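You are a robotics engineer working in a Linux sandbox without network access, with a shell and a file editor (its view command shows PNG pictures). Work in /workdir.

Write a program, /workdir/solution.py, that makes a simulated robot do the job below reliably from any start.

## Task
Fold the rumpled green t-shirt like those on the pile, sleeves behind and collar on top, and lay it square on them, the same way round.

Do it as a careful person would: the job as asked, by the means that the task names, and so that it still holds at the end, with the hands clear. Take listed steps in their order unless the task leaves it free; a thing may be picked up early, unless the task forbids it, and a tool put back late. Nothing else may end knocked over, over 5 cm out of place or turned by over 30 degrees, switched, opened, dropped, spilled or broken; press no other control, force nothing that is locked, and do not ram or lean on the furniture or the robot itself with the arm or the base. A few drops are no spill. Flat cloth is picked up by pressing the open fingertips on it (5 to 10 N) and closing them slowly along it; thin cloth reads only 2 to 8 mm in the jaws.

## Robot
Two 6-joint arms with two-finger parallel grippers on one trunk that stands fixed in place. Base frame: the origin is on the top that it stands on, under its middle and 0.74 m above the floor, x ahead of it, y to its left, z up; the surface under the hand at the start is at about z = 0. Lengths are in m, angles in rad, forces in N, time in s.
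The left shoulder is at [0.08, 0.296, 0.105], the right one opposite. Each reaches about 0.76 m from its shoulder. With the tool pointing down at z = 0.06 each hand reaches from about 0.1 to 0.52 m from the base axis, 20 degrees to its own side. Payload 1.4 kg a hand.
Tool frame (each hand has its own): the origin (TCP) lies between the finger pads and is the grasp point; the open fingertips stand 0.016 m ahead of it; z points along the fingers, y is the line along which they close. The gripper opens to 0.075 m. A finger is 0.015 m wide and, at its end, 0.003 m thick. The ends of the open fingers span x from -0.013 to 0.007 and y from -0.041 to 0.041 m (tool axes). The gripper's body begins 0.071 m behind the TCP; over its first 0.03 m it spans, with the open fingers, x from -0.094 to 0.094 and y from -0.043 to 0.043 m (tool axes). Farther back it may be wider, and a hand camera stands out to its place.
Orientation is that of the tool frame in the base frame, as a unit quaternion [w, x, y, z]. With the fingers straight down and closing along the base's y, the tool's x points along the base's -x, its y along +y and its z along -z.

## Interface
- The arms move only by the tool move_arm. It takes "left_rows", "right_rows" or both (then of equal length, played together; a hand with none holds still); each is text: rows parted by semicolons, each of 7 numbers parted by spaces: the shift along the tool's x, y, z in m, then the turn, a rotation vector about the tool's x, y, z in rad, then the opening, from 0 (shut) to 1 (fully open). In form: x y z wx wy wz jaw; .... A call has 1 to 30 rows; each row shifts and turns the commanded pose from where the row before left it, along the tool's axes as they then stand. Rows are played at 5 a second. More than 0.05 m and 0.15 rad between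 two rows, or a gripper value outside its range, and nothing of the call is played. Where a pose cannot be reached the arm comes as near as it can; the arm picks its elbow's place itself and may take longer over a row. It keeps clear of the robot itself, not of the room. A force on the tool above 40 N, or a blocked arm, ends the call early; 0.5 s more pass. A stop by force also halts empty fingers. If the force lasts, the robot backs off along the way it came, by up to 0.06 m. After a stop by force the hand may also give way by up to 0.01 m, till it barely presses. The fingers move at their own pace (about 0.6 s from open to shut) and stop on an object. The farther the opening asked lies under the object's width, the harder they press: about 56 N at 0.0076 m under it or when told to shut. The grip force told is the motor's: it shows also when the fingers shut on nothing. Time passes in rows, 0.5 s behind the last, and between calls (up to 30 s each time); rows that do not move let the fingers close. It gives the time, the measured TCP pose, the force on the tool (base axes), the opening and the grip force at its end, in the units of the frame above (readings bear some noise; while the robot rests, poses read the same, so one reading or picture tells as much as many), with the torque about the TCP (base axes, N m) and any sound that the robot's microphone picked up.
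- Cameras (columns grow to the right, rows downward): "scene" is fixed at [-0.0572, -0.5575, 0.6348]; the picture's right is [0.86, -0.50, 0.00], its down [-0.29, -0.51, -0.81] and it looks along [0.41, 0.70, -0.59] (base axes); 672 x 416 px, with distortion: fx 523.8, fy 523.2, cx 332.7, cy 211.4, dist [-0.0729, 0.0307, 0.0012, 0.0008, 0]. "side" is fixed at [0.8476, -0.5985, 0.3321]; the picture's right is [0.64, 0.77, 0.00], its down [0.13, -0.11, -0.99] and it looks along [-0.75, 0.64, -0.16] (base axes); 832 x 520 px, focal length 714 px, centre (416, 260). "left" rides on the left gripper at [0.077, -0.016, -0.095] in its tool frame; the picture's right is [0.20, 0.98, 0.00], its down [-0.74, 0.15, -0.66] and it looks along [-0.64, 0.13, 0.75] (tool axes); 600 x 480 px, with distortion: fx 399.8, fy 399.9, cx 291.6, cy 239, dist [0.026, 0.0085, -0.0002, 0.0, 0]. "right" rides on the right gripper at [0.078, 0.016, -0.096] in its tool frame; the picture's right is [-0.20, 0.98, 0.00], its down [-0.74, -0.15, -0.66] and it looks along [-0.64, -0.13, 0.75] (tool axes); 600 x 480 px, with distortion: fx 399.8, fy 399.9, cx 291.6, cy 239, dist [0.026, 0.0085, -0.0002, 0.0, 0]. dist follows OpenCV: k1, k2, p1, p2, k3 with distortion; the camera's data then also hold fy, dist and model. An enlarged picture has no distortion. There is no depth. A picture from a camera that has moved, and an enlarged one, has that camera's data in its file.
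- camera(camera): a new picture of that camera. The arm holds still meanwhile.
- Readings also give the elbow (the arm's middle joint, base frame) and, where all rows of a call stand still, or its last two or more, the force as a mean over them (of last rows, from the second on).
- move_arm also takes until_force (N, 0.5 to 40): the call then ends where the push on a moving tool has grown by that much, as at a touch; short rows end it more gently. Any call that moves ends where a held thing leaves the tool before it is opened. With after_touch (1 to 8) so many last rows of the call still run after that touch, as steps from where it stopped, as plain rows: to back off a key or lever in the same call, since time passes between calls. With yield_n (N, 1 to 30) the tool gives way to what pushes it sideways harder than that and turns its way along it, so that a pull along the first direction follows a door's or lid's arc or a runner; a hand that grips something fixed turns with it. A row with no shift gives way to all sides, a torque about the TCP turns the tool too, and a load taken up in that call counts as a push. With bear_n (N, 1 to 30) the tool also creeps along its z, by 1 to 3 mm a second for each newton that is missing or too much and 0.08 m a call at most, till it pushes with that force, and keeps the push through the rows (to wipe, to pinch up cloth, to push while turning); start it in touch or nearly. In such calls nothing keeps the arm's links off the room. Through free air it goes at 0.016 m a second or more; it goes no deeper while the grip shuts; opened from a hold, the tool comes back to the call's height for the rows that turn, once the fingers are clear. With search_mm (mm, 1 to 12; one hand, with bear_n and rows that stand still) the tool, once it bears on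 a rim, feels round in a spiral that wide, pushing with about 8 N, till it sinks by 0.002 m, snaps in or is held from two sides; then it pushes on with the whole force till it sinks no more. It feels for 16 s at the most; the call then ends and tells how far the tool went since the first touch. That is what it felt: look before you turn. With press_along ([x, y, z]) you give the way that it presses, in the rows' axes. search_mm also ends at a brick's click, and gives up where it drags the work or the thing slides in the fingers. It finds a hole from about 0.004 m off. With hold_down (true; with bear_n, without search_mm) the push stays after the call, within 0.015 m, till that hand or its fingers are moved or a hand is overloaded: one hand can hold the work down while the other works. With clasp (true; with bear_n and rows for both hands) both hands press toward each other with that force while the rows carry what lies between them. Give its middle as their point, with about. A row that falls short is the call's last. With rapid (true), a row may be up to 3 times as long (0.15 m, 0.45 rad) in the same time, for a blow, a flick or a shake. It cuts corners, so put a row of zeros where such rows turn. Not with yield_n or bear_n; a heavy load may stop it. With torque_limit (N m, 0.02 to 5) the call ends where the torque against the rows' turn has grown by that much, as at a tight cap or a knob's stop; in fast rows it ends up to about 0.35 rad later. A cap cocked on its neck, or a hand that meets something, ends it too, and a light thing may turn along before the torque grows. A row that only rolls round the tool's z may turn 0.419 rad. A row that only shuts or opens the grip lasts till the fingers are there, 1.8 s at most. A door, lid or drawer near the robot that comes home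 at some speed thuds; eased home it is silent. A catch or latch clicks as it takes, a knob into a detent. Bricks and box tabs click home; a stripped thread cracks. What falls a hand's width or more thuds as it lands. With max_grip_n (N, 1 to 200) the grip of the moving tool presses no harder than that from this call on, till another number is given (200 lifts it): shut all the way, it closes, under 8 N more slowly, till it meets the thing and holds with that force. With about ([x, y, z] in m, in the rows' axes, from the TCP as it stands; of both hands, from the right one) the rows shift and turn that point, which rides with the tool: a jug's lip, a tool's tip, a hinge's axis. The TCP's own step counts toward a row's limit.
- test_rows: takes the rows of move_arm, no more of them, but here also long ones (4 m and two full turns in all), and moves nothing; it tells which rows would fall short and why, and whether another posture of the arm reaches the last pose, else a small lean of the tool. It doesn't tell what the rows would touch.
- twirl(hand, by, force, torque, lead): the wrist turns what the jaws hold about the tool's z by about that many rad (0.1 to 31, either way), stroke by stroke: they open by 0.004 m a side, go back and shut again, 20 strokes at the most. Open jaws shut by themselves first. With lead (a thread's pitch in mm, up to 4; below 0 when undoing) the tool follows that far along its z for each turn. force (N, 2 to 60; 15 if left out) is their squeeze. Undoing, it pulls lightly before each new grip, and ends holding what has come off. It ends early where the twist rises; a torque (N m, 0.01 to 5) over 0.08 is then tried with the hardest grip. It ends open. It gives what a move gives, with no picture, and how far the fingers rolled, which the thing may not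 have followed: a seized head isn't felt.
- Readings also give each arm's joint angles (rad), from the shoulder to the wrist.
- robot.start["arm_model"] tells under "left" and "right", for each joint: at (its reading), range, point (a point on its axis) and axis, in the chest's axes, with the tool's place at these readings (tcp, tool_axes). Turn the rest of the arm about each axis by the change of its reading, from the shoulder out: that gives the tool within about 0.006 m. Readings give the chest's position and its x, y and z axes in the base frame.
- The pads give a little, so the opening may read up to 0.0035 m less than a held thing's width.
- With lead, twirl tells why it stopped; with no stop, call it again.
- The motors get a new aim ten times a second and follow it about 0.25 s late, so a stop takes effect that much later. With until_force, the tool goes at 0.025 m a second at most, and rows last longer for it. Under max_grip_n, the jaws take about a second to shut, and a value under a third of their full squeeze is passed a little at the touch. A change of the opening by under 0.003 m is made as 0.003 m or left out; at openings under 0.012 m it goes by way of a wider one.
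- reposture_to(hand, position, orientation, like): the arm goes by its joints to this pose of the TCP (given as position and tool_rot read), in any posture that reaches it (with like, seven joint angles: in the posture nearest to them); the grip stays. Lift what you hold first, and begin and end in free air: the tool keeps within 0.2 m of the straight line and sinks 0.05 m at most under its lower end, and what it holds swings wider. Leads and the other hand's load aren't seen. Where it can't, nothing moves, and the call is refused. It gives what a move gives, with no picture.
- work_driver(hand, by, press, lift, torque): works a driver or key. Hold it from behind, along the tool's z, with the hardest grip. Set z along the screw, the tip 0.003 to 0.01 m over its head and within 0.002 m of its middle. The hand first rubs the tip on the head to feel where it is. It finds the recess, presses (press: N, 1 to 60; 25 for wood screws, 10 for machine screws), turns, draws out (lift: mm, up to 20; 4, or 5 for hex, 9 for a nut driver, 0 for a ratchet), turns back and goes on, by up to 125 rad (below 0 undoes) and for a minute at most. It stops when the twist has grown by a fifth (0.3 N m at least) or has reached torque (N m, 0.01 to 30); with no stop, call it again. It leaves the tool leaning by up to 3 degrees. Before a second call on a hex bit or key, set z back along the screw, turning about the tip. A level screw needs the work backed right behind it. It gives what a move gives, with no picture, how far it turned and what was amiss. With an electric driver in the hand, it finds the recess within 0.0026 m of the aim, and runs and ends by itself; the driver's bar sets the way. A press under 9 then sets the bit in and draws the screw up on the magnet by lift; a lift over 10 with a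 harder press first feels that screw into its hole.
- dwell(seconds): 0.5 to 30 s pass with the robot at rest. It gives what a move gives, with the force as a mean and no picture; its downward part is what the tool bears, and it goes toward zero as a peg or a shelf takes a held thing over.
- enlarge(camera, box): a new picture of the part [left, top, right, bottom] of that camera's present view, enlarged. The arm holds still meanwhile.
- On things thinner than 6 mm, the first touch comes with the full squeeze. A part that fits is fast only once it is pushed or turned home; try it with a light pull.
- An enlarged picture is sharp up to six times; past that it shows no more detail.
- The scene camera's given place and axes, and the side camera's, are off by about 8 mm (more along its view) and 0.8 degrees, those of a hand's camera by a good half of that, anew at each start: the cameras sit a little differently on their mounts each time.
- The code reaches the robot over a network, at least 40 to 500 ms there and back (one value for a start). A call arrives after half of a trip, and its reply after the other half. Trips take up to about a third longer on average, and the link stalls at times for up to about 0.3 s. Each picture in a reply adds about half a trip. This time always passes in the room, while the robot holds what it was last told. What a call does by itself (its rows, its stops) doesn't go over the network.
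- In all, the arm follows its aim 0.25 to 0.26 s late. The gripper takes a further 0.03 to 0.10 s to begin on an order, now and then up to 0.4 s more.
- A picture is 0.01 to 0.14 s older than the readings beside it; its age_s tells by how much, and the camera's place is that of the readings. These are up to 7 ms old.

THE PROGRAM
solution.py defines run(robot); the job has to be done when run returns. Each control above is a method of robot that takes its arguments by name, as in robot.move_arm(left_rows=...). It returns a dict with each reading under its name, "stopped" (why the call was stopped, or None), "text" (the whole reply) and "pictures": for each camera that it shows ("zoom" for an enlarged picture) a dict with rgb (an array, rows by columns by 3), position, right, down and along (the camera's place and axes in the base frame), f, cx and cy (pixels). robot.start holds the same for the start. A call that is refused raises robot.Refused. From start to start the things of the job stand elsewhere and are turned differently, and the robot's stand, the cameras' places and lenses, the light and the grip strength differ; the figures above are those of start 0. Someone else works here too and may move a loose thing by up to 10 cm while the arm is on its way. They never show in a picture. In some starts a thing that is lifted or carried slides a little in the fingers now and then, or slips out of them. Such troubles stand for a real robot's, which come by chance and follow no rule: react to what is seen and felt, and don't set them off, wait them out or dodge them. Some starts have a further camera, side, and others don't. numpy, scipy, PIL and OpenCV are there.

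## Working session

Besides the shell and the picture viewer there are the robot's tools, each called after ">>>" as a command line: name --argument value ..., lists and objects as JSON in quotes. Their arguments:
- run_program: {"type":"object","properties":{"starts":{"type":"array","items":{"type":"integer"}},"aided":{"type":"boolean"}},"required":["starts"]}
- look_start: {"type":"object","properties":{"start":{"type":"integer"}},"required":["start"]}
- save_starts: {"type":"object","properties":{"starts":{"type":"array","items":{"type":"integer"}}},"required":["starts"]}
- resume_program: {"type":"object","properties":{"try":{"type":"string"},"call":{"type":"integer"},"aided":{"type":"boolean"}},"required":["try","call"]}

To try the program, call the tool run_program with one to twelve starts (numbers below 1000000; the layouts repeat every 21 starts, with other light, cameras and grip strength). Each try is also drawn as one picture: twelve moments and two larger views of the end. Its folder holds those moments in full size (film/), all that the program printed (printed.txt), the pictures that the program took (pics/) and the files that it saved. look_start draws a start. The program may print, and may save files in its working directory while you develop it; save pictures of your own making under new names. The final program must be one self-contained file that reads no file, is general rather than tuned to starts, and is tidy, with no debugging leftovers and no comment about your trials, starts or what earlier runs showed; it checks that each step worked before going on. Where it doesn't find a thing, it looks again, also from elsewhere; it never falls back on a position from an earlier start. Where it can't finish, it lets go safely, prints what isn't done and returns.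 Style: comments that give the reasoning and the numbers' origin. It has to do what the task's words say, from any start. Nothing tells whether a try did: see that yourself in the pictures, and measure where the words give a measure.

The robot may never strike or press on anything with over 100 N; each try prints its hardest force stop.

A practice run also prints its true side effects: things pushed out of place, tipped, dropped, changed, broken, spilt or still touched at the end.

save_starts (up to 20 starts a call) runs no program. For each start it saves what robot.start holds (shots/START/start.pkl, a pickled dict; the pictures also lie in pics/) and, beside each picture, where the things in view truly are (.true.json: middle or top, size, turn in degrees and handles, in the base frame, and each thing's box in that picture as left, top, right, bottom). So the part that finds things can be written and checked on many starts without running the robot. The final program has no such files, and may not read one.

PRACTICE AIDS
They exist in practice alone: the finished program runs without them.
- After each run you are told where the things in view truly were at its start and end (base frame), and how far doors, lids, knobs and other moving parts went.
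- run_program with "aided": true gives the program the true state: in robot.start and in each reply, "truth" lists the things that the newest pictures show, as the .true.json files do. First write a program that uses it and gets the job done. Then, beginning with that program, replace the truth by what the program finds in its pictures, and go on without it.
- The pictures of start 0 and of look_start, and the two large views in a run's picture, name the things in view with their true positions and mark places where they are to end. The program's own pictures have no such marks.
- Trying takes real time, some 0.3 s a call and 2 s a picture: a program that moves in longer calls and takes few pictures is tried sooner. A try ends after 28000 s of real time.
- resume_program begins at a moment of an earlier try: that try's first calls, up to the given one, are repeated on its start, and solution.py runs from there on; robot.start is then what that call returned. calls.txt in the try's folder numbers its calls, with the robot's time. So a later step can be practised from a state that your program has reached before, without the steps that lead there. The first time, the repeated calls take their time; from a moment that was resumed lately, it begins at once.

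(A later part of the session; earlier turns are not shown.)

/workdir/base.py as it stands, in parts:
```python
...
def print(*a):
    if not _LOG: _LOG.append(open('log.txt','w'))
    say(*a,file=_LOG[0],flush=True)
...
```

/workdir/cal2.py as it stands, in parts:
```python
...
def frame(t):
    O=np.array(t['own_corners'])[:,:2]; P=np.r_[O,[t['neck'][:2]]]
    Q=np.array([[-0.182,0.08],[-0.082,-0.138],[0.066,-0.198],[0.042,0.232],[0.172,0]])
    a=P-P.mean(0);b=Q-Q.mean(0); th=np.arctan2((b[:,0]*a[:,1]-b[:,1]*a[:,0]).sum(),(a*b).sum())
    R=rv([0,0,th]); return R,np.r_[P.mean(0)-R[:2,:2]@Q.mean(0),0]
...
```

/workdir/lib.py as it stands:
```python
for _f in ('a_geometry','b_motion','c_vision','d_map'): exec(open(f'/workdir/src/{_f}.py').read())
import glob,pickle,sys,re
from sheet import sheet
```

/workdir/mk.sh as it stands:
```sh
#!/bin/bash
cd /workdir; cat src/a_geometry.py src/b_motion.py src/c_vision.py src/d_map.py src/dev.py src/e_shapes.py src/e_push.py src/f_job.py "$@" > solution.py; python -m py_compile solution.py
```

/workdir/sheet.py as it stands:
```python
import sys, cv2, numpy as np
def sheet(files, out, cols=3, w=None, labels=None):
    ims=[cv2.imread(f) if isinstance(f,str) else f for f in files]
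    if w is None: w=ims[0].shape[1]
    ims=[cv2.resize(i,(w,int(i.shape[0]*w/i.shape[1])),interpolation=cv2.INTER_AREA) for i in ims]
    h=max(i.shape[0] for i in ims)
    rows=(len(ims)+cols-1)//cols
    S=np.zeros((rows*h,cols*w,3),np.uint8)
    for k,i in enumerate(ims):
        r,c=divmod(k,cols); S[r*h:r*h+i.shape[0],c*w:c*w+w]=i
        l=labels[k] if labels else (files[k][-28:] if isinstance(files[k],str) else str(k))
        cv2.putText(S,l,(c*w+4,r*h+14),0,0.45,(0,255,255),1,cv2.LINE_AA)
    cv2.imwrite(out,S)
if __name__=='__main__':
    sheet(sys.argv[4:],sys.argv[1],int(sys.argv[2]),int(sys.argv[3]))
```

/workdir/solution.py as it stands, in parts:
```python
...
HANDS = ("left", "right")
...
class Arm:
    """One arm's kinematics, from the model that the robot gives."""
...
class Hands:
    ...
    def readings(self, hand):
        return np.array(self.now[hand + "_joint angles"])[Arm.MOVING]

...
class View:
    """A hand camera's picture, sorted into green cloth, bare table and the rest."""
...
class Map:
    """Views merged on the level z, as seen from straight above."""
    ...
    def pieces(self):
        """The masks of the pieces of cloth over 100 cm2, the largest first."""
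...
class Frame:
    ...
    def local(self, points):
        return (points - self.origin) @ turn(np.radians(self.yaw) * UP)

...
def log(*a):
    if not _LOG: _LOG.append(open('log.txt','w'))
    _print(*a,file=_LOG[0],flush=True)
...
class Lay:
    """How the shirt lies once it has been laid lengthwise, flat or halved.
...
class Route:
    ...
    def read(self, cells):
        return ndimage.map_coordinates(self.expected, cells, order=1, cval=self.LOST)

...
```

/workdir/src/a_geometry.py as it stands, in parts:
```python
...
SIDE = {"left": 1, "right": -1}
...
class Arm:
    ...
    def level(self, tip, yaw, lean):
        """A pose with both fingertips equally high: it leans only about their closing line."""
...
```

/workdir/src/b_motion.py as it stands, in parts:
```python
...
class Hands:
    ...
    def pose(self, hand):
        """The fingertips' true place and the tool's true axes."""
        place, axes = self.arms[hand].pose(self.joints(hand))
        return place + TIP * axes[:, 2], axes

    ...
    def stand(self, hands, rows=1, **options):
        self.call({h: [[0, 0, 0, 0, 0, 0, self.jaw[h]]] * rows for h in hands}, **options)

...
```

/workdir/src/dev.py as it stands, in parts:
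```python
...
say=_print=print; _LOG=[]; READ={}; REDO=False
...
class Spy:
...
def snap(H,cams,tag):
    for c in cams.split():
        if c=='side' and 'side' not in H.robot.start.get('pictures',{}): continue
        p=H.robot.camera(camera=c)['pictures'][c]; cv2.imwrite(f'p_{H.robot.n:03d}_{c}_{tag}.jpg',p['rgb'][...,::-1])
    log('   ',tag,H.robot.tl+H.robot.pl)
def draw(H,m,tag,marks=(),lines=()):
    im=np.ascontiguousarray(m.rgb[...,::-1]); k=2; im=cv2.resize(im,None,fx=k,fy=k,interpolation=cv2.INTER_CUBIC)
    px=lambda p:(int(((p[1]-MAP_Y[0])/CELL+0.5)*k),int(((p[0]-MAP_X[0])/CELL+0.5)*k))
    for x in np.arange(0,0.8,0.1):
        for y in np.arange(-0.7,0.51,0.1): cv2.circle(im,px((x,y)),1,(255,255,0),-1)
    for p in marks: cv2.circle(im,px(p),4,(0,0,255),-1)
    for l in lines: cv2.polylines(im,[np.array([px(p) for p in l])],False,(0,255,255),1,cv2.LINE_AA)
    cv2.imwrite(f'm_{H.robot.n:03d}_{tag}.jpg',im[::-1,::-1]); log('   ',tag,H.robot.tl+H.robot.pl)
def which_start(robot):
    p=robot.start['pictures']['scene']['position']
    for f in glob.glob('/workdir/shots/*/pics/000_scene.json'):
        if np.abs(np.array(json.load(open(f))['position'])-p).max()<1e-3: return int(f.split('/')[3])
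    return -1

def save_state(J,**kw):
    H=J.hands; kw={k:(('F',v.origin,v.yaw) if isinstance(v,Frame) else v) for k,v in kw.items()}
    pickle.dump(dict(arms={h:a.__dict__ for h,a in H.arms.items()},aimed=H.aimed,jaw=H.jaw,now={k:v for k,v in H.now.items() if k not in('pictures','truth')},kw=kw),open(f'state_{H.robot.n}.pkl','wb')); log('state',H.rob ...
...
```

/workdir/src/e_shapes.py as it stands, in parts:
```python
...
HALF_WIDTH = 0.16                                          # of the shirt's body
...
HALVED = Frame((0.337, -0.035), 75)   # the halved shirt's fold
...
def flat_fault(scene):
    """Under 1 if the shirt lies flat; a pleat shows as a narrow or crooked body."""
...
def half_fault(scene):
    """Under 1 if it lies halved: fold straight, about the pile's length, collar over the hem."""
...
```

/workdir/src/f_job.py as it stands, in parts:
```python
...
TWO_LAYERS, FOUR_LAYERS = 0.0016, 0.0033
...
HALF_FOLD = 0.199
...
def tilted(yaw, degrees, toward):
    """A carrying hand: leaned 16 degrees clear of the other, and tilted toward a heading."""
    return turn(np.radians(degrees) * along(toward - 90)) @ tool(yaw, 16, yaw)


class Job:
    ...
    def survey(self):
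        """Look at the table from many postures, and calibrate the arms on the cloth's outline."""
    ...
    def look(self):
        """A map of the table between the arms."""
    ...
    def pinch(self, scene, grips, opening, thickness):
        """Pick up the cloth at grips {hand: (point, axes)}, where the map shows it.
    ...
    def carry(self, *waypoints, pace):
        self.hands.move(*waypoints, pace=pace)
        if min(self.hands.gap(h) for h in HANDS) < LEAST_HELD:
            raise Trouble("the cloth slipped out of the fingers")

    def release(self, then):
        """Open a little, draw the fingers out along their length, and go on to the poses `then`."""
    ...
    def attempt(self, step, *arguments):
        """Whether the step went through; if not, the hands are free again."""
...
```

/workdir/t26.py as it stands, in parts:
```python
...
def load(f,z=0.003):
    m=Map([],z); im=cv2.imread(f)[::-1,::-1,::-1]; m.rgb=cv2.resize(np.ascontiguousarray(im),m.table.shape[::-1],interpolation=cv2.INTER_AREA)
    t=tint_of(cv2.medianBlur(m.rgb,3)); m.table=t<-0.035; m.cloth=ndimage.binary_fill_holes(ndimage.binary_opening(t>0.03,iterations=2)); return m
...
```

View /workdir/v/b.png

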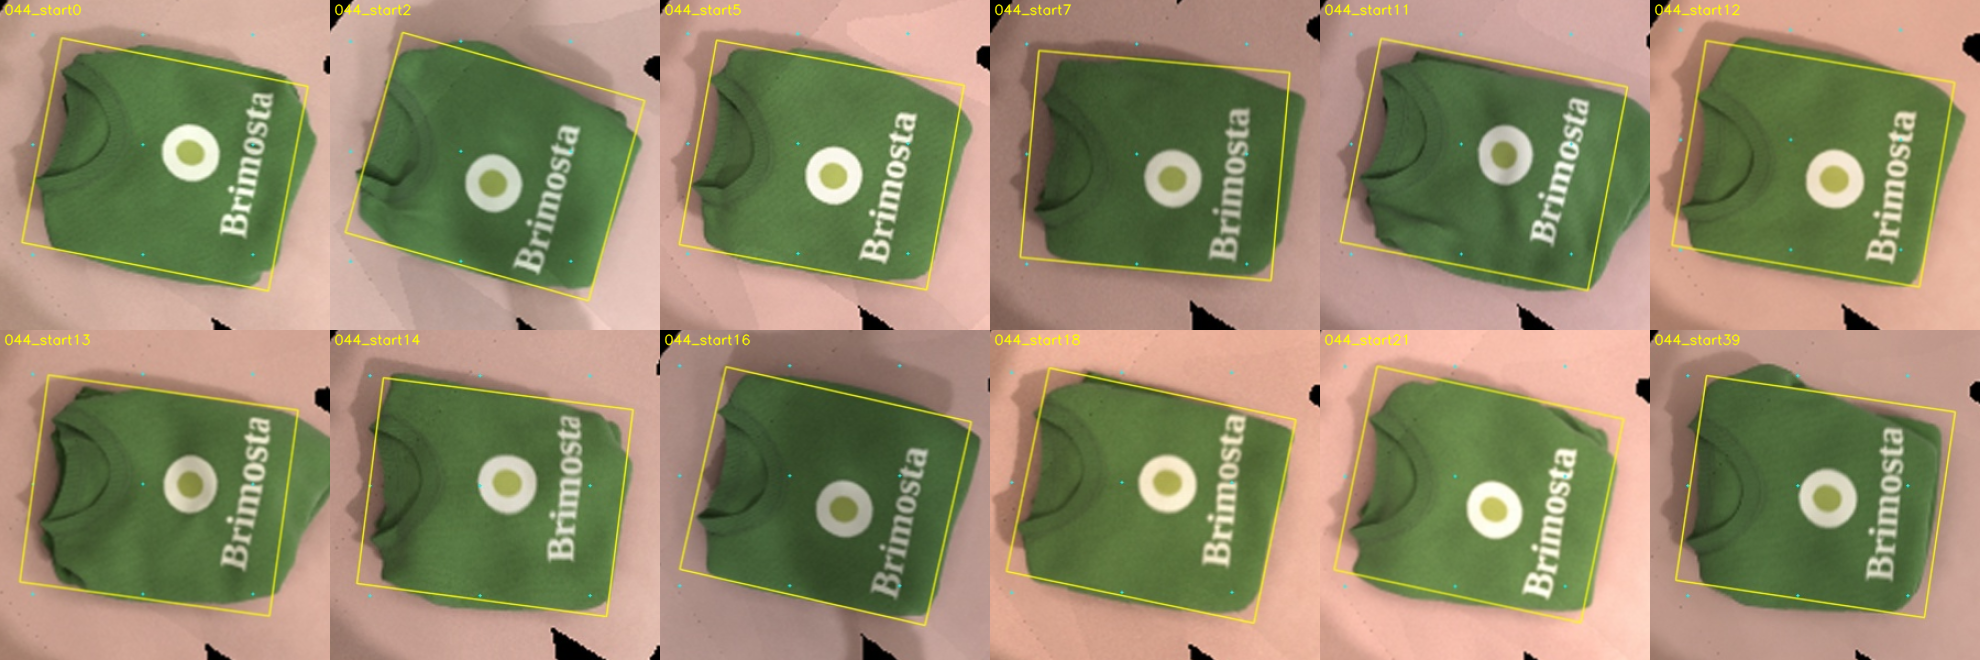

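View /workdir/v/a.png

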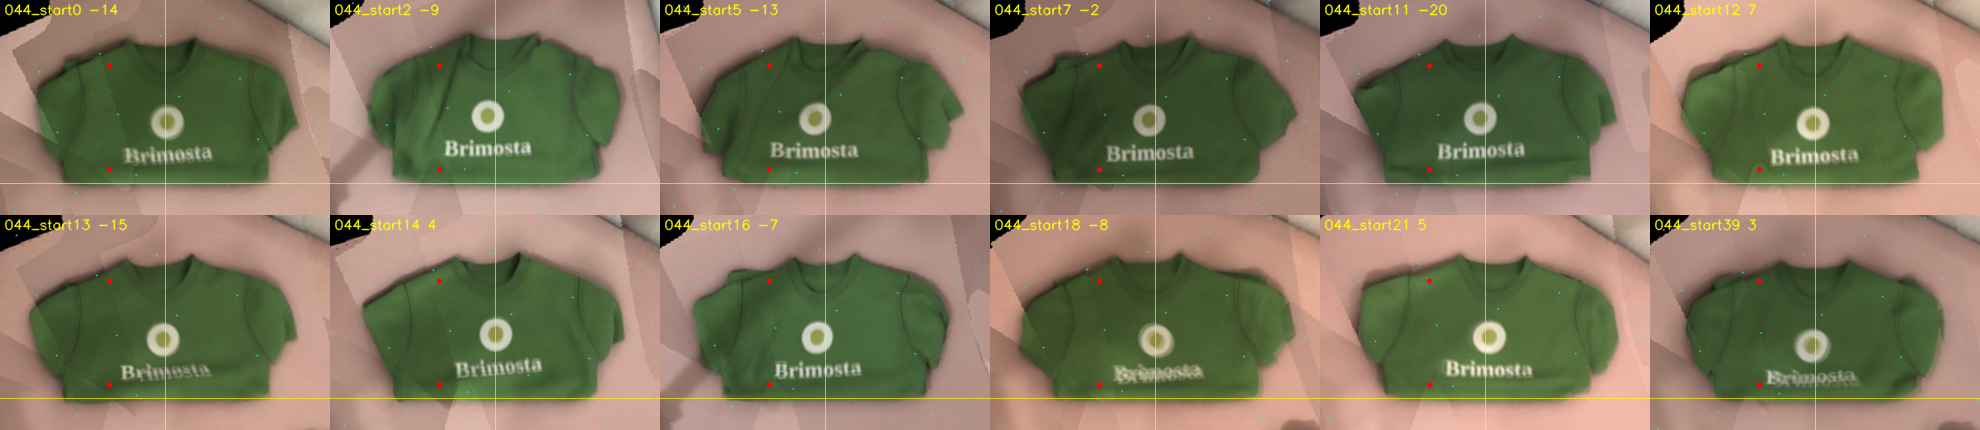

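```bash
cd /workdir && cat > off.py <<'EOF'
"""offline rebuild of a dev run's views"""
import pickle,glob,json,re,ast,os,sys,numpy as np,cv2
G={}; exec(open('/workdir/solution.py').read(),G); globals().update({k:v for k,v in G.items() if not k.startswith('__')})
G['log']=G['say']=lambda *a:None
def runs(a): return sorted([r for x in a.split(',') for r in glob.glob(f'/workdir/runs/{x}*')],key=lambda r:(r[14:17],int(re.findall(r'start(\d+)',r)[0])))
class Run:
    def __init__(s,r):
        s.r=r; s.name=r.split('/')[-1]; D=pickle.load(open(sorted(glob.glob(r+'/state_*.pkl'))[0],'rb')); s.arms={}
        for h in HANDS: a=s.arms[h]=Arm.__new__(Arm); a.__dict__.update(D['arms'][h])
        s.read=pickle.load(open(r+'/readings.pkl','rb')); s.log=open(r+'/log.txt').read(); s.ns=sorted(s.read)
        s.files=dict(zip(s.ns,[f for f in sorted(glob.glob(r+'/pics/*.json')) if re.search(r'_(left|right)\.json',f) and '/000_' not in f]))
    def view(s,n):
        f=s.files[n]; p=json.load(open(f)); p['rgb']=cv2.imread(f[:-4]+'png')[...,::-1].copy(); h,q=s.read[n]; assert h in f
        return View(s.arms[h],q,p)
    def marks(s,tag): return sorted(int(f.split('/m_')[1][:3]) for f in glob.glob(f'{s.r}/m_*_{tag}.jpg'))
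    def before(s,n,k): return [s.view(m) for m in [m for m in s.ns if m<=n][-k:]]
    def after(s,n,k): return [s.view(m) for m in [m for m in s.ns if m>n][:k]]
    def truth(s,tag):
        return [dict(c=np.array(ast.literal_eval(m[0]))/1e3,own=np.array(ast.literal_eval(m[1]))/1e3,neck=np.array(ast.literal_eval(m[2]))/1e3) for m in re.findall(rf'    {tag} c (\[.*?\]\]) own (\[.*?\]\]) neck (\[.*?\])',s.log)]
EOF
cat > t36.py <<'EOF'
from off import *
for r in runs('044'):
    R=Run(r); n=R.marks('halve')[-1]; lay=Lay(Map(R.before(n,4))); T=R.truth('halve')[-1]
    g=lay.frame(lay.length-0.014,lay.neck)-T['neck']; H=lay.frame.local(T['own'][:2]+g)*1e3
    o=np.argsort(H[:,1]); print(R.name,'gauge',(g[:2]*1e3).round(),'hem',H.round().astype(int).tolist(),'at pinch',round(np.interp(88+lay.neck*1e3,H[o,1],H[o,0])),'len',round(lay.length*1e3),re.findall(r'gaps (.*)',R.log)[-1])
R=Run(runs('044_start18')[0]); n=R.marks('stack')[0]; M=Map(R.before(n,2),0.05)
im=M.rgb.copy(); im[~M.cloth]//=3; c=np.array(np.nonzero(M.pieces()[0])).mean(1).astype(int)
cv2.imwrite('v/a.png',cv2.resize(im[c[0]-90:c[0]+90,c[1]-90:c[1]+90,::-1][::-1,::-1],None,fx=3,fy=3,interpolation=0))
EOF
python t36.py
```

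```text
044_start0 gauge [ 11. -22.] hem [[173, 151, 0], [173, -161, -1]] at pinch 173 len 224 0.0054 0.0051
044_start2 gauge [  2. -10.] hem [[142, 132, -1], [158, -111, 0]] at pinch 146 len 234 0.0057 0.0057
044_start5 gauge [ 8. -5.] hem [[163, 143, 3], [179, -141, -1]] at pinch 166 len 226 0.0061 0.0051
044_start7 gauge [11. -3.] hem [[192, 155, -5], [183, -156, -11]] at pinch 190 len 225 0.0063 0.0056
044_start11 gauge [ 3. -5.] hem [[143, 128, 0], [175, -134, 0]] at pinch 146 len 226 0.0035 0.0059
044_start12 gauge [14. -5.] hem [[169, 141, 1], [178, -154, 7]] at pinch 171 len 228 0.0061 0.005
044_start13 gauge [2. 6.] hem [[176, 158, 9], [168, -152, -3]] at pinch 174 len 220 0.0036 0.0043
044_start14 gauge [17. -4.] hem [[152, 143, 1], [154, -154, 6]] at pinch 153 len 225 0.0047 0.0052
044_start16 gauge [13.  0.] hem [[195, 152, 1], [158, -139, -9]] at pinch 187 len 223 0.0051 0.0055
044_start18 gauge [-7. 16.] hem [[186, 146, -3], [170, -161, 6]] at pinch 184 len 221 0.005 0.005
044_start21 gauge [  9. -22.] hem [[136, 146, 0], [176, -140, 12]] at pinch 146 len 220 0.0065 0.0058
044_start39 gauge [-10.  17.] hem [[168, 140, -2], [159, -140, -1]] at pinch 166 len 213 0.0056 0.0045
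```

View /workdir/v/a.png

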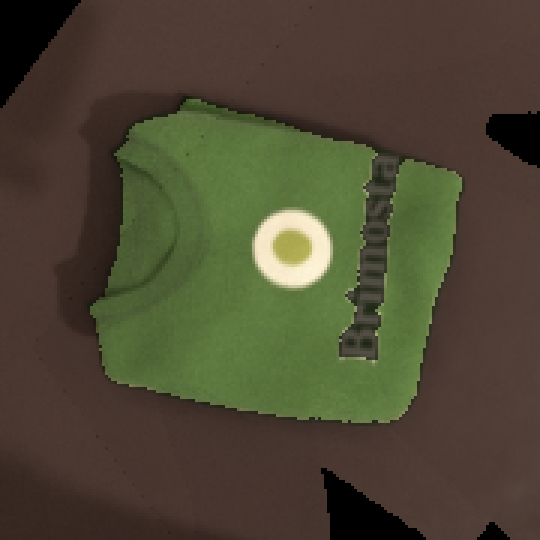

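```bash
cd /workdir && cat > src/z_half.py <<'EOF'
def probe(J, tag):
    H = J.hands; snap(H, 'scene side', tag); T = H.robot.truth
    f = lambda p: (HALVED.local(np.array(p)) * 1e3).round().astype(int).tolist()
    say(tag, 'hem', *[f(p) for p in T['own_corners'][:2]], 'neck', f(T['neck']), 'tips', *[f(H.pose(h)[0])[::2] for h in HANDS])
def halve(self, scene):
    lay = Lay(scene); t = HALF_WIDTH - 0.028; yaw = {"left": -108, "right": -78}
    grips = {h: arm.level(lay.frame(HALF_FOLD, SIDE[h] * t), lay.frame.yaw + yaw[h], 24) for h, arm in self.arms.items()}
    self.pinch(scene, grips, 0.03, TWO_LAYERS)
    def held(s, z, tilt):
        return {h: (HALVED(s, SIDE[h] * (t + 0.003), z), tilted(HALVED.yaw + yaw[h], tilt, HALVED.yaw)) for h in HANDS}
    for k, part in enumerate(PARTS):
        if part == 'p': probe(self, f'k{k}')
        elif isinstance(part, int): self.hands.stand(HANDS, part)
        else: self.carry(*[held(*point) for point in part[1:]], pace=part[0])
    self.release(held(0.04, 0.12, 15))
def run(robot):
    robot = Spy(robot); k = which_start(robot)
    V = json.load(open('/workdir/variants.json')); v = {**V.get('all', {}), **V.get(str(k), {})}; globals().update(v); say(v.get('NAME'))
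    J = Job(robot); robot.H = J.hands
    scene = J.survey(); J.attempt(J.spread, scene); scene = J.look(); draw(J.hands, scene, 'spread'); flat_fault(scene)
    J.attempt(halve, J, scene); scene = J.look(); draw(J.hands, scene, 'halve'); half_fault(scene); probe(J, 'end'); save_state(J)
EOF
python - <<'EOF'
import json,pickle
print([k for k in range(41) if 'side' in pickle.load(open(f'/workdir/shots/{k}/start.pkl','rb'))['pictures']])
A=[[.03,[.10,.15,15],[.25,.22,52]],'p',[.022,[.20,.19,48]],'p',[.022,[.11,.135,40]],'p',[.022,[.008,.016,28]]]
B=[[.03,[.10,.15,15],[.25,.255,52]],8,'p',[.022,[.25,.22,52],[.20,.19,48],[.11,.135,40],[.008,.016,28]]]
C=[[.03,[.10,.15,15],[.25,.255,52]],8,[.022,[.25,.205,52],[.13,.175,42],[.008,.016,28]]]
D=[[.03,[.10,.15,15],[.25,.24,52]],[.03,[.25,.2,52],[.13,.17,42],[.2,.22,48],[.25,.22,52]],'p',[.022,[.20,.19,48],[.11,.135,40],[.008,.016,28]]]
V={'all':{}}
for i,s in enumerate([0,3,6,9,1,4,7,10,2,5,8,11]):
    V[str(s)]={'NAME':'ABCD'[i%4],'PARTS':[A,B,C,D][i%4]}
json.dump(V,open('/workdir/variants.json','w'))
EOF
./mk.sh src/z_half.py
```

```text
[0, 1, 2, 3, 4, 5, 6, 7, 8, 9, 10, 11, 12, 13, 14, 15, 16, 17, 18, 19, 20, 21, 22, 23, 24, 25, 26, 27, 28, 29, 30, 31, 32, 33, 34, 35, 36, 37, 38, 39, 40]
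```

>>> run_program --starts '[0,3,6,9,1,4,7,10,2,5,8,11]' --aided true

```text
start 0: the program ran to its end; ended at 159 s after 95 calls; force stops 0; side effects: none; picture: runs/045_start0/film.png
truly, at the start (base frame, m): green t-shirt middle [0.252, 0.024, 0.009], its own corners (two of the hem, then the upper outer ends) [[0.054, 0.009, 0.002], [0.245, -0.136, 0.002], [0.403, -0.12, 0.002], [0.18, 0.248, 0.003]], the middle of its top edge [0.404, 0.105, 0.002], 64% lying open; folded green t-shirt middle [0.506, -0.296, 0.031], turned -44.0 degrees; folded green t-shirt middle [0.519, -0.294, 0.01], turned -46.0 degrees
truly, at the end (base frame, m): green t-shirt middle [0.365, 0.078, 0.008], its own corners (two of the hem, then the upper outer ends) [[0.236, 0.199, 0.002], [0.546, 0.12, 0.01], [0.566, 0.05, 0.001], [0.188, 0.119, 0.001]], the middle of its top edge [0.385, 0.194, 0.002], 52% lying open; folded green t-shirt middle [0.506, -0.296, 0.031], turned -44.0 degrees; folded green t-shirt middle [0.519, -0.294, 0.01], turned -46.0 degrees
A
flat 0.0046 0.395
k1 hem [214, 149, 14] [270, -153, 25] neck [262, 11, 8] tips [243, 221] [249, 228]
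k3 hem [204, 166, 2] [257, -142, 3] neck [265, 28, 2] tips [203, 194] [205, 185]
k5 hem [204, 165, 2] [232, -153, 2] neck [253, 20, 2] tips [113, 135] [110, 137]
half 0.0036 0.229 0.008 0.0085
end hem [200, 158, 2] [204, -162, 10] neck [234, 13, 2] tips [87, 392] [-279, 297]

start 3: the program ran to its end; ended at 182 s after 93 calls; force stops 0; side effects: none; picture: runs/045_start3/film.png
truly, at the start (base frame, m): green t-shirt middle [0.274, -0.023, 0.009], its own corners (two of the hem, then the upper outer ends) [[0.162, 0.141, 0.002], [0.131, -0.097, 0.002], [0.224, -0.226, 0.002], [0.432, 0.151, 0.003]], the middle of its top edge [0.42, -0.115, 0.002], 64% lying open; folded green t-shirt middle [0.298, -0.417, 0.031], turned -89.0 degrees; folded green t-shirt middle [0.309, -0.424, 0.01], turned -91.0 degrees
truly, at the end (base frame, m): green t-shirt middle [0.378, 0.07, 0.009], its own corners (two of the hem, then the upper outer ends) [[0.253, 0.163, 0.001], [0.541, 0.098, 0.001], [0.535, 0.033, 0.001], [0.231, 0.142, 0.001]], the middle of its top edge [0.411, 0.191, 0.011], 52% lying open; folded green t-shirt middle [0.298, -0.417, 0.031], turned -89.0 degrees
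B
flat 0.0008 0.418
k2 hem [212, 128, 58] [242, -168, 75] neck [262, -25, 43] tips [241, 258] [249, 266]
half 0.0054 0.237 0.0 0.0109
end hem [170, 132, 1] [181, -163, 1] neck [237, -13, 11] tips [84, 392] [-281, 297]

start 6: the program ran to its end; ended at 179 s after 89 calls; force stops 0; side effects: none; picture: runs/045_start6/film.png
truly, at the start (base frame, m): green t-shirt middle [0.289, 0.022, 0.009], its own corners (two of the hem, then the upper outer ends) [[0.09, 0.015, 0.002], [0.275, -0.137, 0.002], [0.434, -0.128, 0.002], [0.226, 0.249, 0.003]], the middle of its top edge [0.444, 0.097, 0.002], 64% lying open; folded green t-shirt middle [0.506, -0.296, 0.031], turned -44.0 degrees; folded green t-shirt middle [0.519, -0.294, 0.01], turned -46.0 degrees
truly, at the end (base frame, m): green t-shirt middle [0.354, 0.072, 0.008], its own corners (two of the hem, then the upper outer ends) [[0.224, 0.187, 0.002], [0.518, 0.097, 0.009], [0.518, 0.041, 0.001], [0.187, 0.133, 0.001]], the middle of its top edge [0.382, 0.193, 0.01], 52% lying open; folded green t-shirt middle [0.506, -0.296, 0.031], turned -44.0 degrees; folded green t-shirt middle [0.519, -0.294, 0.01], turned -46.0 degrees
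C
flat 0.0024 0.424
half 0.0044 0.23 -0.002 0.0065
end hem [185, 167, 2] [174, -141, 9] neck [232, 16, 10] tips [86, 396] [-278, 298]

start 9: the program ran to its end; ended at 168 s after 89 calls; force stops 0; side effects: none; picture: runs/045_start9/film.png
truly, at the start (base frame, m): green t-shirt middle [0.221, -0.092, 0.009], its own corners (two of the hem, then the upper outer ends) [[0.087, 0.056, 0.002], [0.09, -0.184, 0.002], [0.199, -0.3, 0.002], [0.354, 0.102, 0.003]], the middle of its top edge [0.378, -0.162, 0.002], 64% lying open; folded green t-shirt middle [0.198, -0.517, 0.031], turned -89.0 degrees; folded green t-shirt middle [0.209, -0.524, 0.01], turned -91.0 degrees
truly, at the end (base frame, m): green t-shirt middle [0.362, 0.064, 0.007], its own corners (two of the hem, then the upper outer ends) [[0.227, 0.194, 0.002], [0.541, 0.104, 0.002], [0.53, 0.025, 0.001], [0.175, 0.136, 0.001]], the middle of its top edge [0.407, 0.174, 0.002], 52% lying open; folded green t-shirt middle [0.198, -0.517, 0.031], turned -89.0 degrees; folded green t-shirt middle [0.209, -0.524, 0.01], turned -91.0 degrees
D
flat 0.0054 0.416
k2 hem [227, 163, 21] [251, -150, 19] neck [264, -14, 12] tips [249, 219] [248, 223]
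half 0.0029 0.223 -0.014 0.0115
end hem [193, 166, 2] [187, -161, 2] neck [220, -14, 2] tips [87, 392] [-280, 297]

start 1: the program ran to its end; ended at 150 s after 94 calls; force stops 0; side effects: none; picture: runs/045_start1/film.png
truly, at the start (base frame, m): green t-shirt middle [0.238, 0.058, 0.009], its own corners (two of the hem, then the upper outer ends) [[0.043, 0.021, 0.002], [0.248, -0.102, 0.002], [0.404, -0.069, 0.002], [0.142, 0.273, 0.003]], the middle of its top edge [0.38, 0.155, 0.002], 63% lying open; folded green t-shirt middle [0.506, -0.296, 0.031], turned -44.0 degrees; folded green t-shirt middle [0.519, -0.294, 0.01], turned -46.0 degrees
truly, at the end (base frame, m): green t-shirt middle [0.369, 0.057, 0.008], its own corners (two of the hem, then the upper outer ends) [[0.251, 0.188, 0.002], [0.527, 0.107, 0.003], [0.513, 0.027, 0.001], [0.203, 0.112, 0.001]], the middle of its top edge [0.406, 0.166, 0.005], 51% lying open; folded green t-shirt middle [0.506, -0.296, 0.031], turned -44.0 degrees; folded green t-shirt middle [0.519, -0.294, 0.01], turned -46.0 degrees
A
flat 0.0059 0.414
k1 hem [216, 144, 17] [230, -132, 15] neck [263, -13, 21] tips [241, 222] [246, 226]
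k3 hem [200, 151, 1] [233, -126, 2] neck [257, 0, 5] tips [204, 193] [207, 183]
k5 hem [203, 147, 2] [207, -133, 3] neck [233, -8, 5] tips [112, 133] [110, 140]
half 0.0073 0.227 -0.004 0.0099
end hem [193, 141, 2] [186, -147, 3] neck [212, -15, 5] tips [85, 390] [-279, 298]

start 4: the program ran to its end; ended at 151 s after 86 calls; force stops 0; side effects: none; picture: runs/045_start4/film.png
truly, at the start (base frame, m): green t-shirt middle [0.243, 0.03, 0.009], its own corners (two of the hem, then the upper outer ends) [[0.047, 0.069, 0.002], [0.193, -0.122, 0.002], [0.349, -0.15, 0.002], [0.233, 0.265, 0.003]], the middle of its top edge [0.41, 0.068, 0.002], 63% lying open; folded green t-shirt middle [0.541, -0.331, 0.031], turned -44.0 degrees; folded green t-shirt middle [0.554, -0.329, 0.01], turned -46.0 degrees
truly, at the end (base frame, m): green t-shirt middle [0.345, 0.075, 0.008], its own corners (two of the hem, then the upper outer ends) [[0.204, 0.179, 0.002], [0.495, 0.092, 0.009], [0.494, 0.044, 0.001], [0.184, 0.144, 0.001]], the middle of its top edge [0.384, 0.193, 0.003], 52% lying open; folded green t-shirt middle [0.541, -0.331, 0.031], turned -44.0 degrees; folded green t-shirt middle [0.554, -0.329, 0.01], turned -46.0 degrees
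B
flat 0.0012 0.427
k2 hem [199, 161, 59] [221, -128, 61] neck [263, 8, 39] tips [241, 258] [248, 259]
half 0.0064 0.239 -0.006 0.011
end hem [172, 184, 2] [164, -120, 9] neck [232, 14, 3] tips [85, 393] [-278, 294]

start 7: the program ran to its end; ended at 165 s after 86 calls; force stops 0; side effects: none; picture: runs/045_start7/film.png
truly, at the start (base frame, m): green t-shirt middle [0.238, 0.024, 0.009], its own corners (two of the hem, then the upper outer ends) [[0.043, 0.065, 0.002], [0.187, -0.127, 0.002], [0.343, -0.156, 0.002], [0.231, 0.26, 0.003]], the middle of its top edge [0.407, 0.06, 0.002], 64% lying open; folded green t-shirt middle [0.506, -0.296, 0.031], turned -44.0 degrees; folded green t-shirt middle [0.519, -0.294, 0.01], turned -46.0 degrees
truly, at the end (base frame, m): green t-shirt middle [0.356, 0.066, 0.008], its own corners (two of the hem, then the upper outer ends) [[0.225, 0.188, 0.002], [0.528, 0.099, 0.002], [0.515, 0.027, 0.001], [0.192, 0.148, 0.001]], the middle of its top edge [0.389, 0.187, 0.002], 52% lying open; folded green t-shirt middle [0.506, -0.296, 0.031], turned -44.0 degrees; folded green t-shirt middle [0.519, -0.294, 0.01], turned -46.0 degrees
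C
flat 0.0026 0.414
half 0.0056 0.239 0.004 0.0111
end hem [186, 166, 2] [179, -150, 2] neck [228, 7, 2] tips [87, 388] [-280, 295]

start 10: the program ran to its end; ended at 172 s after 95 calls; force stops 0; side effects: none; picture: runs/045_start10/film.png
truly, at the start (base frame, m): green t-shirt middle [0.291, 0.029, 0.009], its own corners (two of the hem, then the upper outer ends) [[0.136, 0.155, 0.002], [0.176, -0.082, 0.002], [0.302, -0.179, 0.002], [0.392, 0.242, 0.003]], the middle of its top edge [0.457, -0.016, 0.002], 64% lying open; folded green t-shirt middle [0.298, -0.417, 0.031], turned -89.0 degrees; folded green t-shirt middle [0.309, -0.424, 0.01], turned -91.0 degrees
truly, at the end (base frame, m): green t-shirt middle [0.356, 0.071, 0.007], its own corners (two of the hem, then the upper outer ends) [[0.222, 0.2, 0.002], [0.538, 0.105, 0.002], [0.542, 0.022, 0.001], [0.199, 0.154, 0.001]], the middle of its top edge [0.395, 0.183, 0.006], 52% lying open; folded green t-shirt middle [0.298, -0.417, 0.031], turned -89.0 degrees; folded green t-shirt middle [0.309, -0.424, 0.01], turned -91.0 degrees
D
flat 0.0016 0.414
k2 hem [234, 165, 19] [265, -150, 25] neck [239, -3, 5] tips [247, 217] [250, 221]
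half 0.0036 0.229 0.002 0.011
end hem [197, 172, 2] [187, -158, 2] neck [226, 0, 6] tips [83, 393] [-279, 297]

start 2: the program ran to its end; ended at 159 s after 92 calls; force stops 0; side effects: none; picture: runs/045_start2/film.png
truly, at the start (base frame, m): green t-shirt middle [0.291, -0.058, 0.009], its own corners (two of the hem, then the upper outer ends) [[0.174, 0.104, 0.002], [0.151, -0.135, 0.002], [0.247, -0.262, 0.002], [0.444, 0.121, 0.003]], the middle of its top edge [0.44, -0.145, 0.002], 63% lying open; folded green t-shirt middle [0.248, -0.467, 0.031], turned -89.0 degrees; folded green t-shirt middle [0.259, -0.474, 0.01], turned -91.0 degrees
truly, at the end (base frame, m): green t-shirt middle [0.362, 0.064, 0.008], its own corners (two of the hem, then the upper outer ends) [[0.234, 0.181, 0.005], [0.529, 0.105, 0.002], [0.533, 0.026, 0.001], [0.19, 0.124, 0.001]], the middle of its top edge [0.411, 0.179, 0.004], 51% lying open; folded green t-shirt middle [0.248, -0.467, 0.031], turned -89.0 degrees; folded green t-shirt middle [0.259, -0.474, 0.01], turned -91.0 degrees
A
flat 0.0026 0.421
k1 hem [199, 146, 28] [212, -153, 33] neck [255, -22, 11] tips [241, 221] [245, 227]
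k3 hem [191, 143, 2] [217, -135, 2] neck [262, -5, 7] tips [203, 194] [206, 181]
k5 hem [191, 143, 2] [198, -152, 2] neck [242, -20, 5] tips [113, 135] [110, 141]
half 0.0032 0.233 -0.01 0.0105
end hem [182, 155, 5] [185, -149, 2] neck [226, -16, 4] tips [86, 388] [-281, 295]

start 5: the program ran to its end; ended at 190 s after 105 calls; force stops 0; side effects: none; picture: runs/045_start5/film.png
truly, at the start (base frame, m): green t-shirt middle [0.228, -0.015, 0.009], its own corners (two of the hem, then the upper outer ends) [[0.035, -0.062, 0.002], [0.247, -0.174, 0.002], [0.401, -0.133, 0.002], [0.121, 0.195, 0.003]], the middle of its top edge [0.365, 0.09, 0.002], 64% lying open; folded green t-shirt middle [0.506, -0.296, 0.031], turned -44.0 degrees; folded green t-shirt middle [0.519, -0.294, 0.01], turned -46.0 degrees
truly, at the end (base frame, m): green t-shirt middle [0.36, 0.06, 0.009], its own corners (two of the hem, then the upper outer ends) [[0.25, 0.165, 0.001], [0.507, 0.096, 0.002], [0.517, 0.036, 0.001], [0.211, 0.124, 0.001]], the middle of its top edge [0.372, 0.171, 0.008], 49% lying open; folded green t-shirt middle [0.506, -0.296, 0.031], turned -44.0 degrees; folded green t-shirt middle [0.519, -0.294, 0.01], turned -46.0 degrees
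B
flat 0.0047 0.417
k2 hem [212, 130, 38] [242, -142, 67] neck [256, 6, 56] tips [239, 259] [249, 262]
half 0.0036 0.219 0.014 0.0106
end hem [171, 136, 1] [171, -130, 2] neck [208, 20, 8] tips [85, 393] [-281, 298]

start 8: the program ran to its end; ended at 144 s after 84 calls; force stops 0; side effects: none; picture: runs/045_start8/film.png
truly, at the start (base frame, m): green t-shirt middle [0.244, -0.036, 0.009], its own corners (two of the hem, then the upper outer ends) [[0.055, -0.098, 0.002], [0.275, -0.193, 0.002], [0.425, -0.14, 0.002], [0.119, 0.164, 0.003]], the middle of its top edge [0.371, 0.08, 0.002], 64% lying open; folded green t-shirt middle [0.506, -0.296, 0.031], turned -44.0 degrees; folded green t-shirt middle [0.519, -0.294, 0.01], turned -46.0 degrees
truly, at the end (base frame, m): green t-shirt middle [0.362, 0.074, 0.007], its own corners (two of the hem, then the upper outer ends) [[0.223, 0.197, 0.002], [0.541, 0.119, 0.002], [0.527, 0.032, 0.001], [0.207, 0.16, 0.001]], the middle of its top edge [0.392, 0.19, 0.002], 54% lying open; folded green t-shirt middle [0.506, -0.296, 0.031], turned -44.0 degrees; folded green t-shirt middle [0.519, -0.294, 0.01], turned -46.0 degrees
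C
flat 0.0016 0.426
half 0.0035 0.232 -0.002 0.0112
end hem [195, 170, 2] [202, -157, 2] neck [232, 5, 2] tips [86, 391] [-280, 296]

start 11: the program ran to its end; ended at 169 s after 99 calls; force stops 0; side effects: none; picture: runs/045_start11/film.png
truly, at the start (base frame, m): green t-shirt middle [0.269, -0.09, 0.009], its own corners (two of the hem, then the upper outer ends) [[0.076, -0.136, 0.002], [0.287, -0.249, 0.002], [0.441, -0.209, 0.002], [0.163, 0.12, 0.003]], the middle of its top edge [0.407, 0.014, 0.002], 64% lying open; folded green t-shirt middle [0.541, -0.331, 0.031], turned -44.0 degrees; folded green t-shirt middle [0.554, -0.329, 0.01], turned -46.0 degrees
truly, at the end (base frame, m): green t-shirt middle [0.362, 0.075, 0.011], its own corners (two of the hem, then the upper outer ends) [[0.239, 0.16, 0.002], [0.511, 0.097, 0.006], [0.504, 0.042, 0.001], [0.222, 0.134, 0.001]], the middle of its top edge [0.391, 0.195, 0.002], 49% lying open; folded green t-shirt middle [0.541, -0.331, 0.031], turned -44.0 degrees; folded green t-shirt middle [0.554, -0.329, 0.01], turned -46.0 degrees
D
flat 0.0026 0.404
k2 hem [198, 140, 12] [214, -139, 27] neck [281, -1, 3] tips [249, 220] [246, 225]
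half 0.0073 0.236 0.002 0.0108
end hem [163, 145, 2] [173, -134, 6] neck [236, 7, 2] tips [85, 387] [-279, 296]
```

```bash
cd /workdir && cat > t37.py <<'EOF'
from lib import *
ims=[];lab=[]
for s,tags in ((2,'k1 k3 k5 end'),(1,'k1 k3 k5 end'),(4,'k2 end'),(11,'k2 end')):
    for t in tags.split():
        f=glob.glob(f'runs/045_start{s}/p_*_side_{t}.jpg')[0]; im=cv2.imread(f); ims.append(im[130:430,330:780]); lab.append(f'{s} {t}')
sheet(ims,'v/a.png',4,480,lab)
EOF
python t37.py
```

```text
(no output)
```

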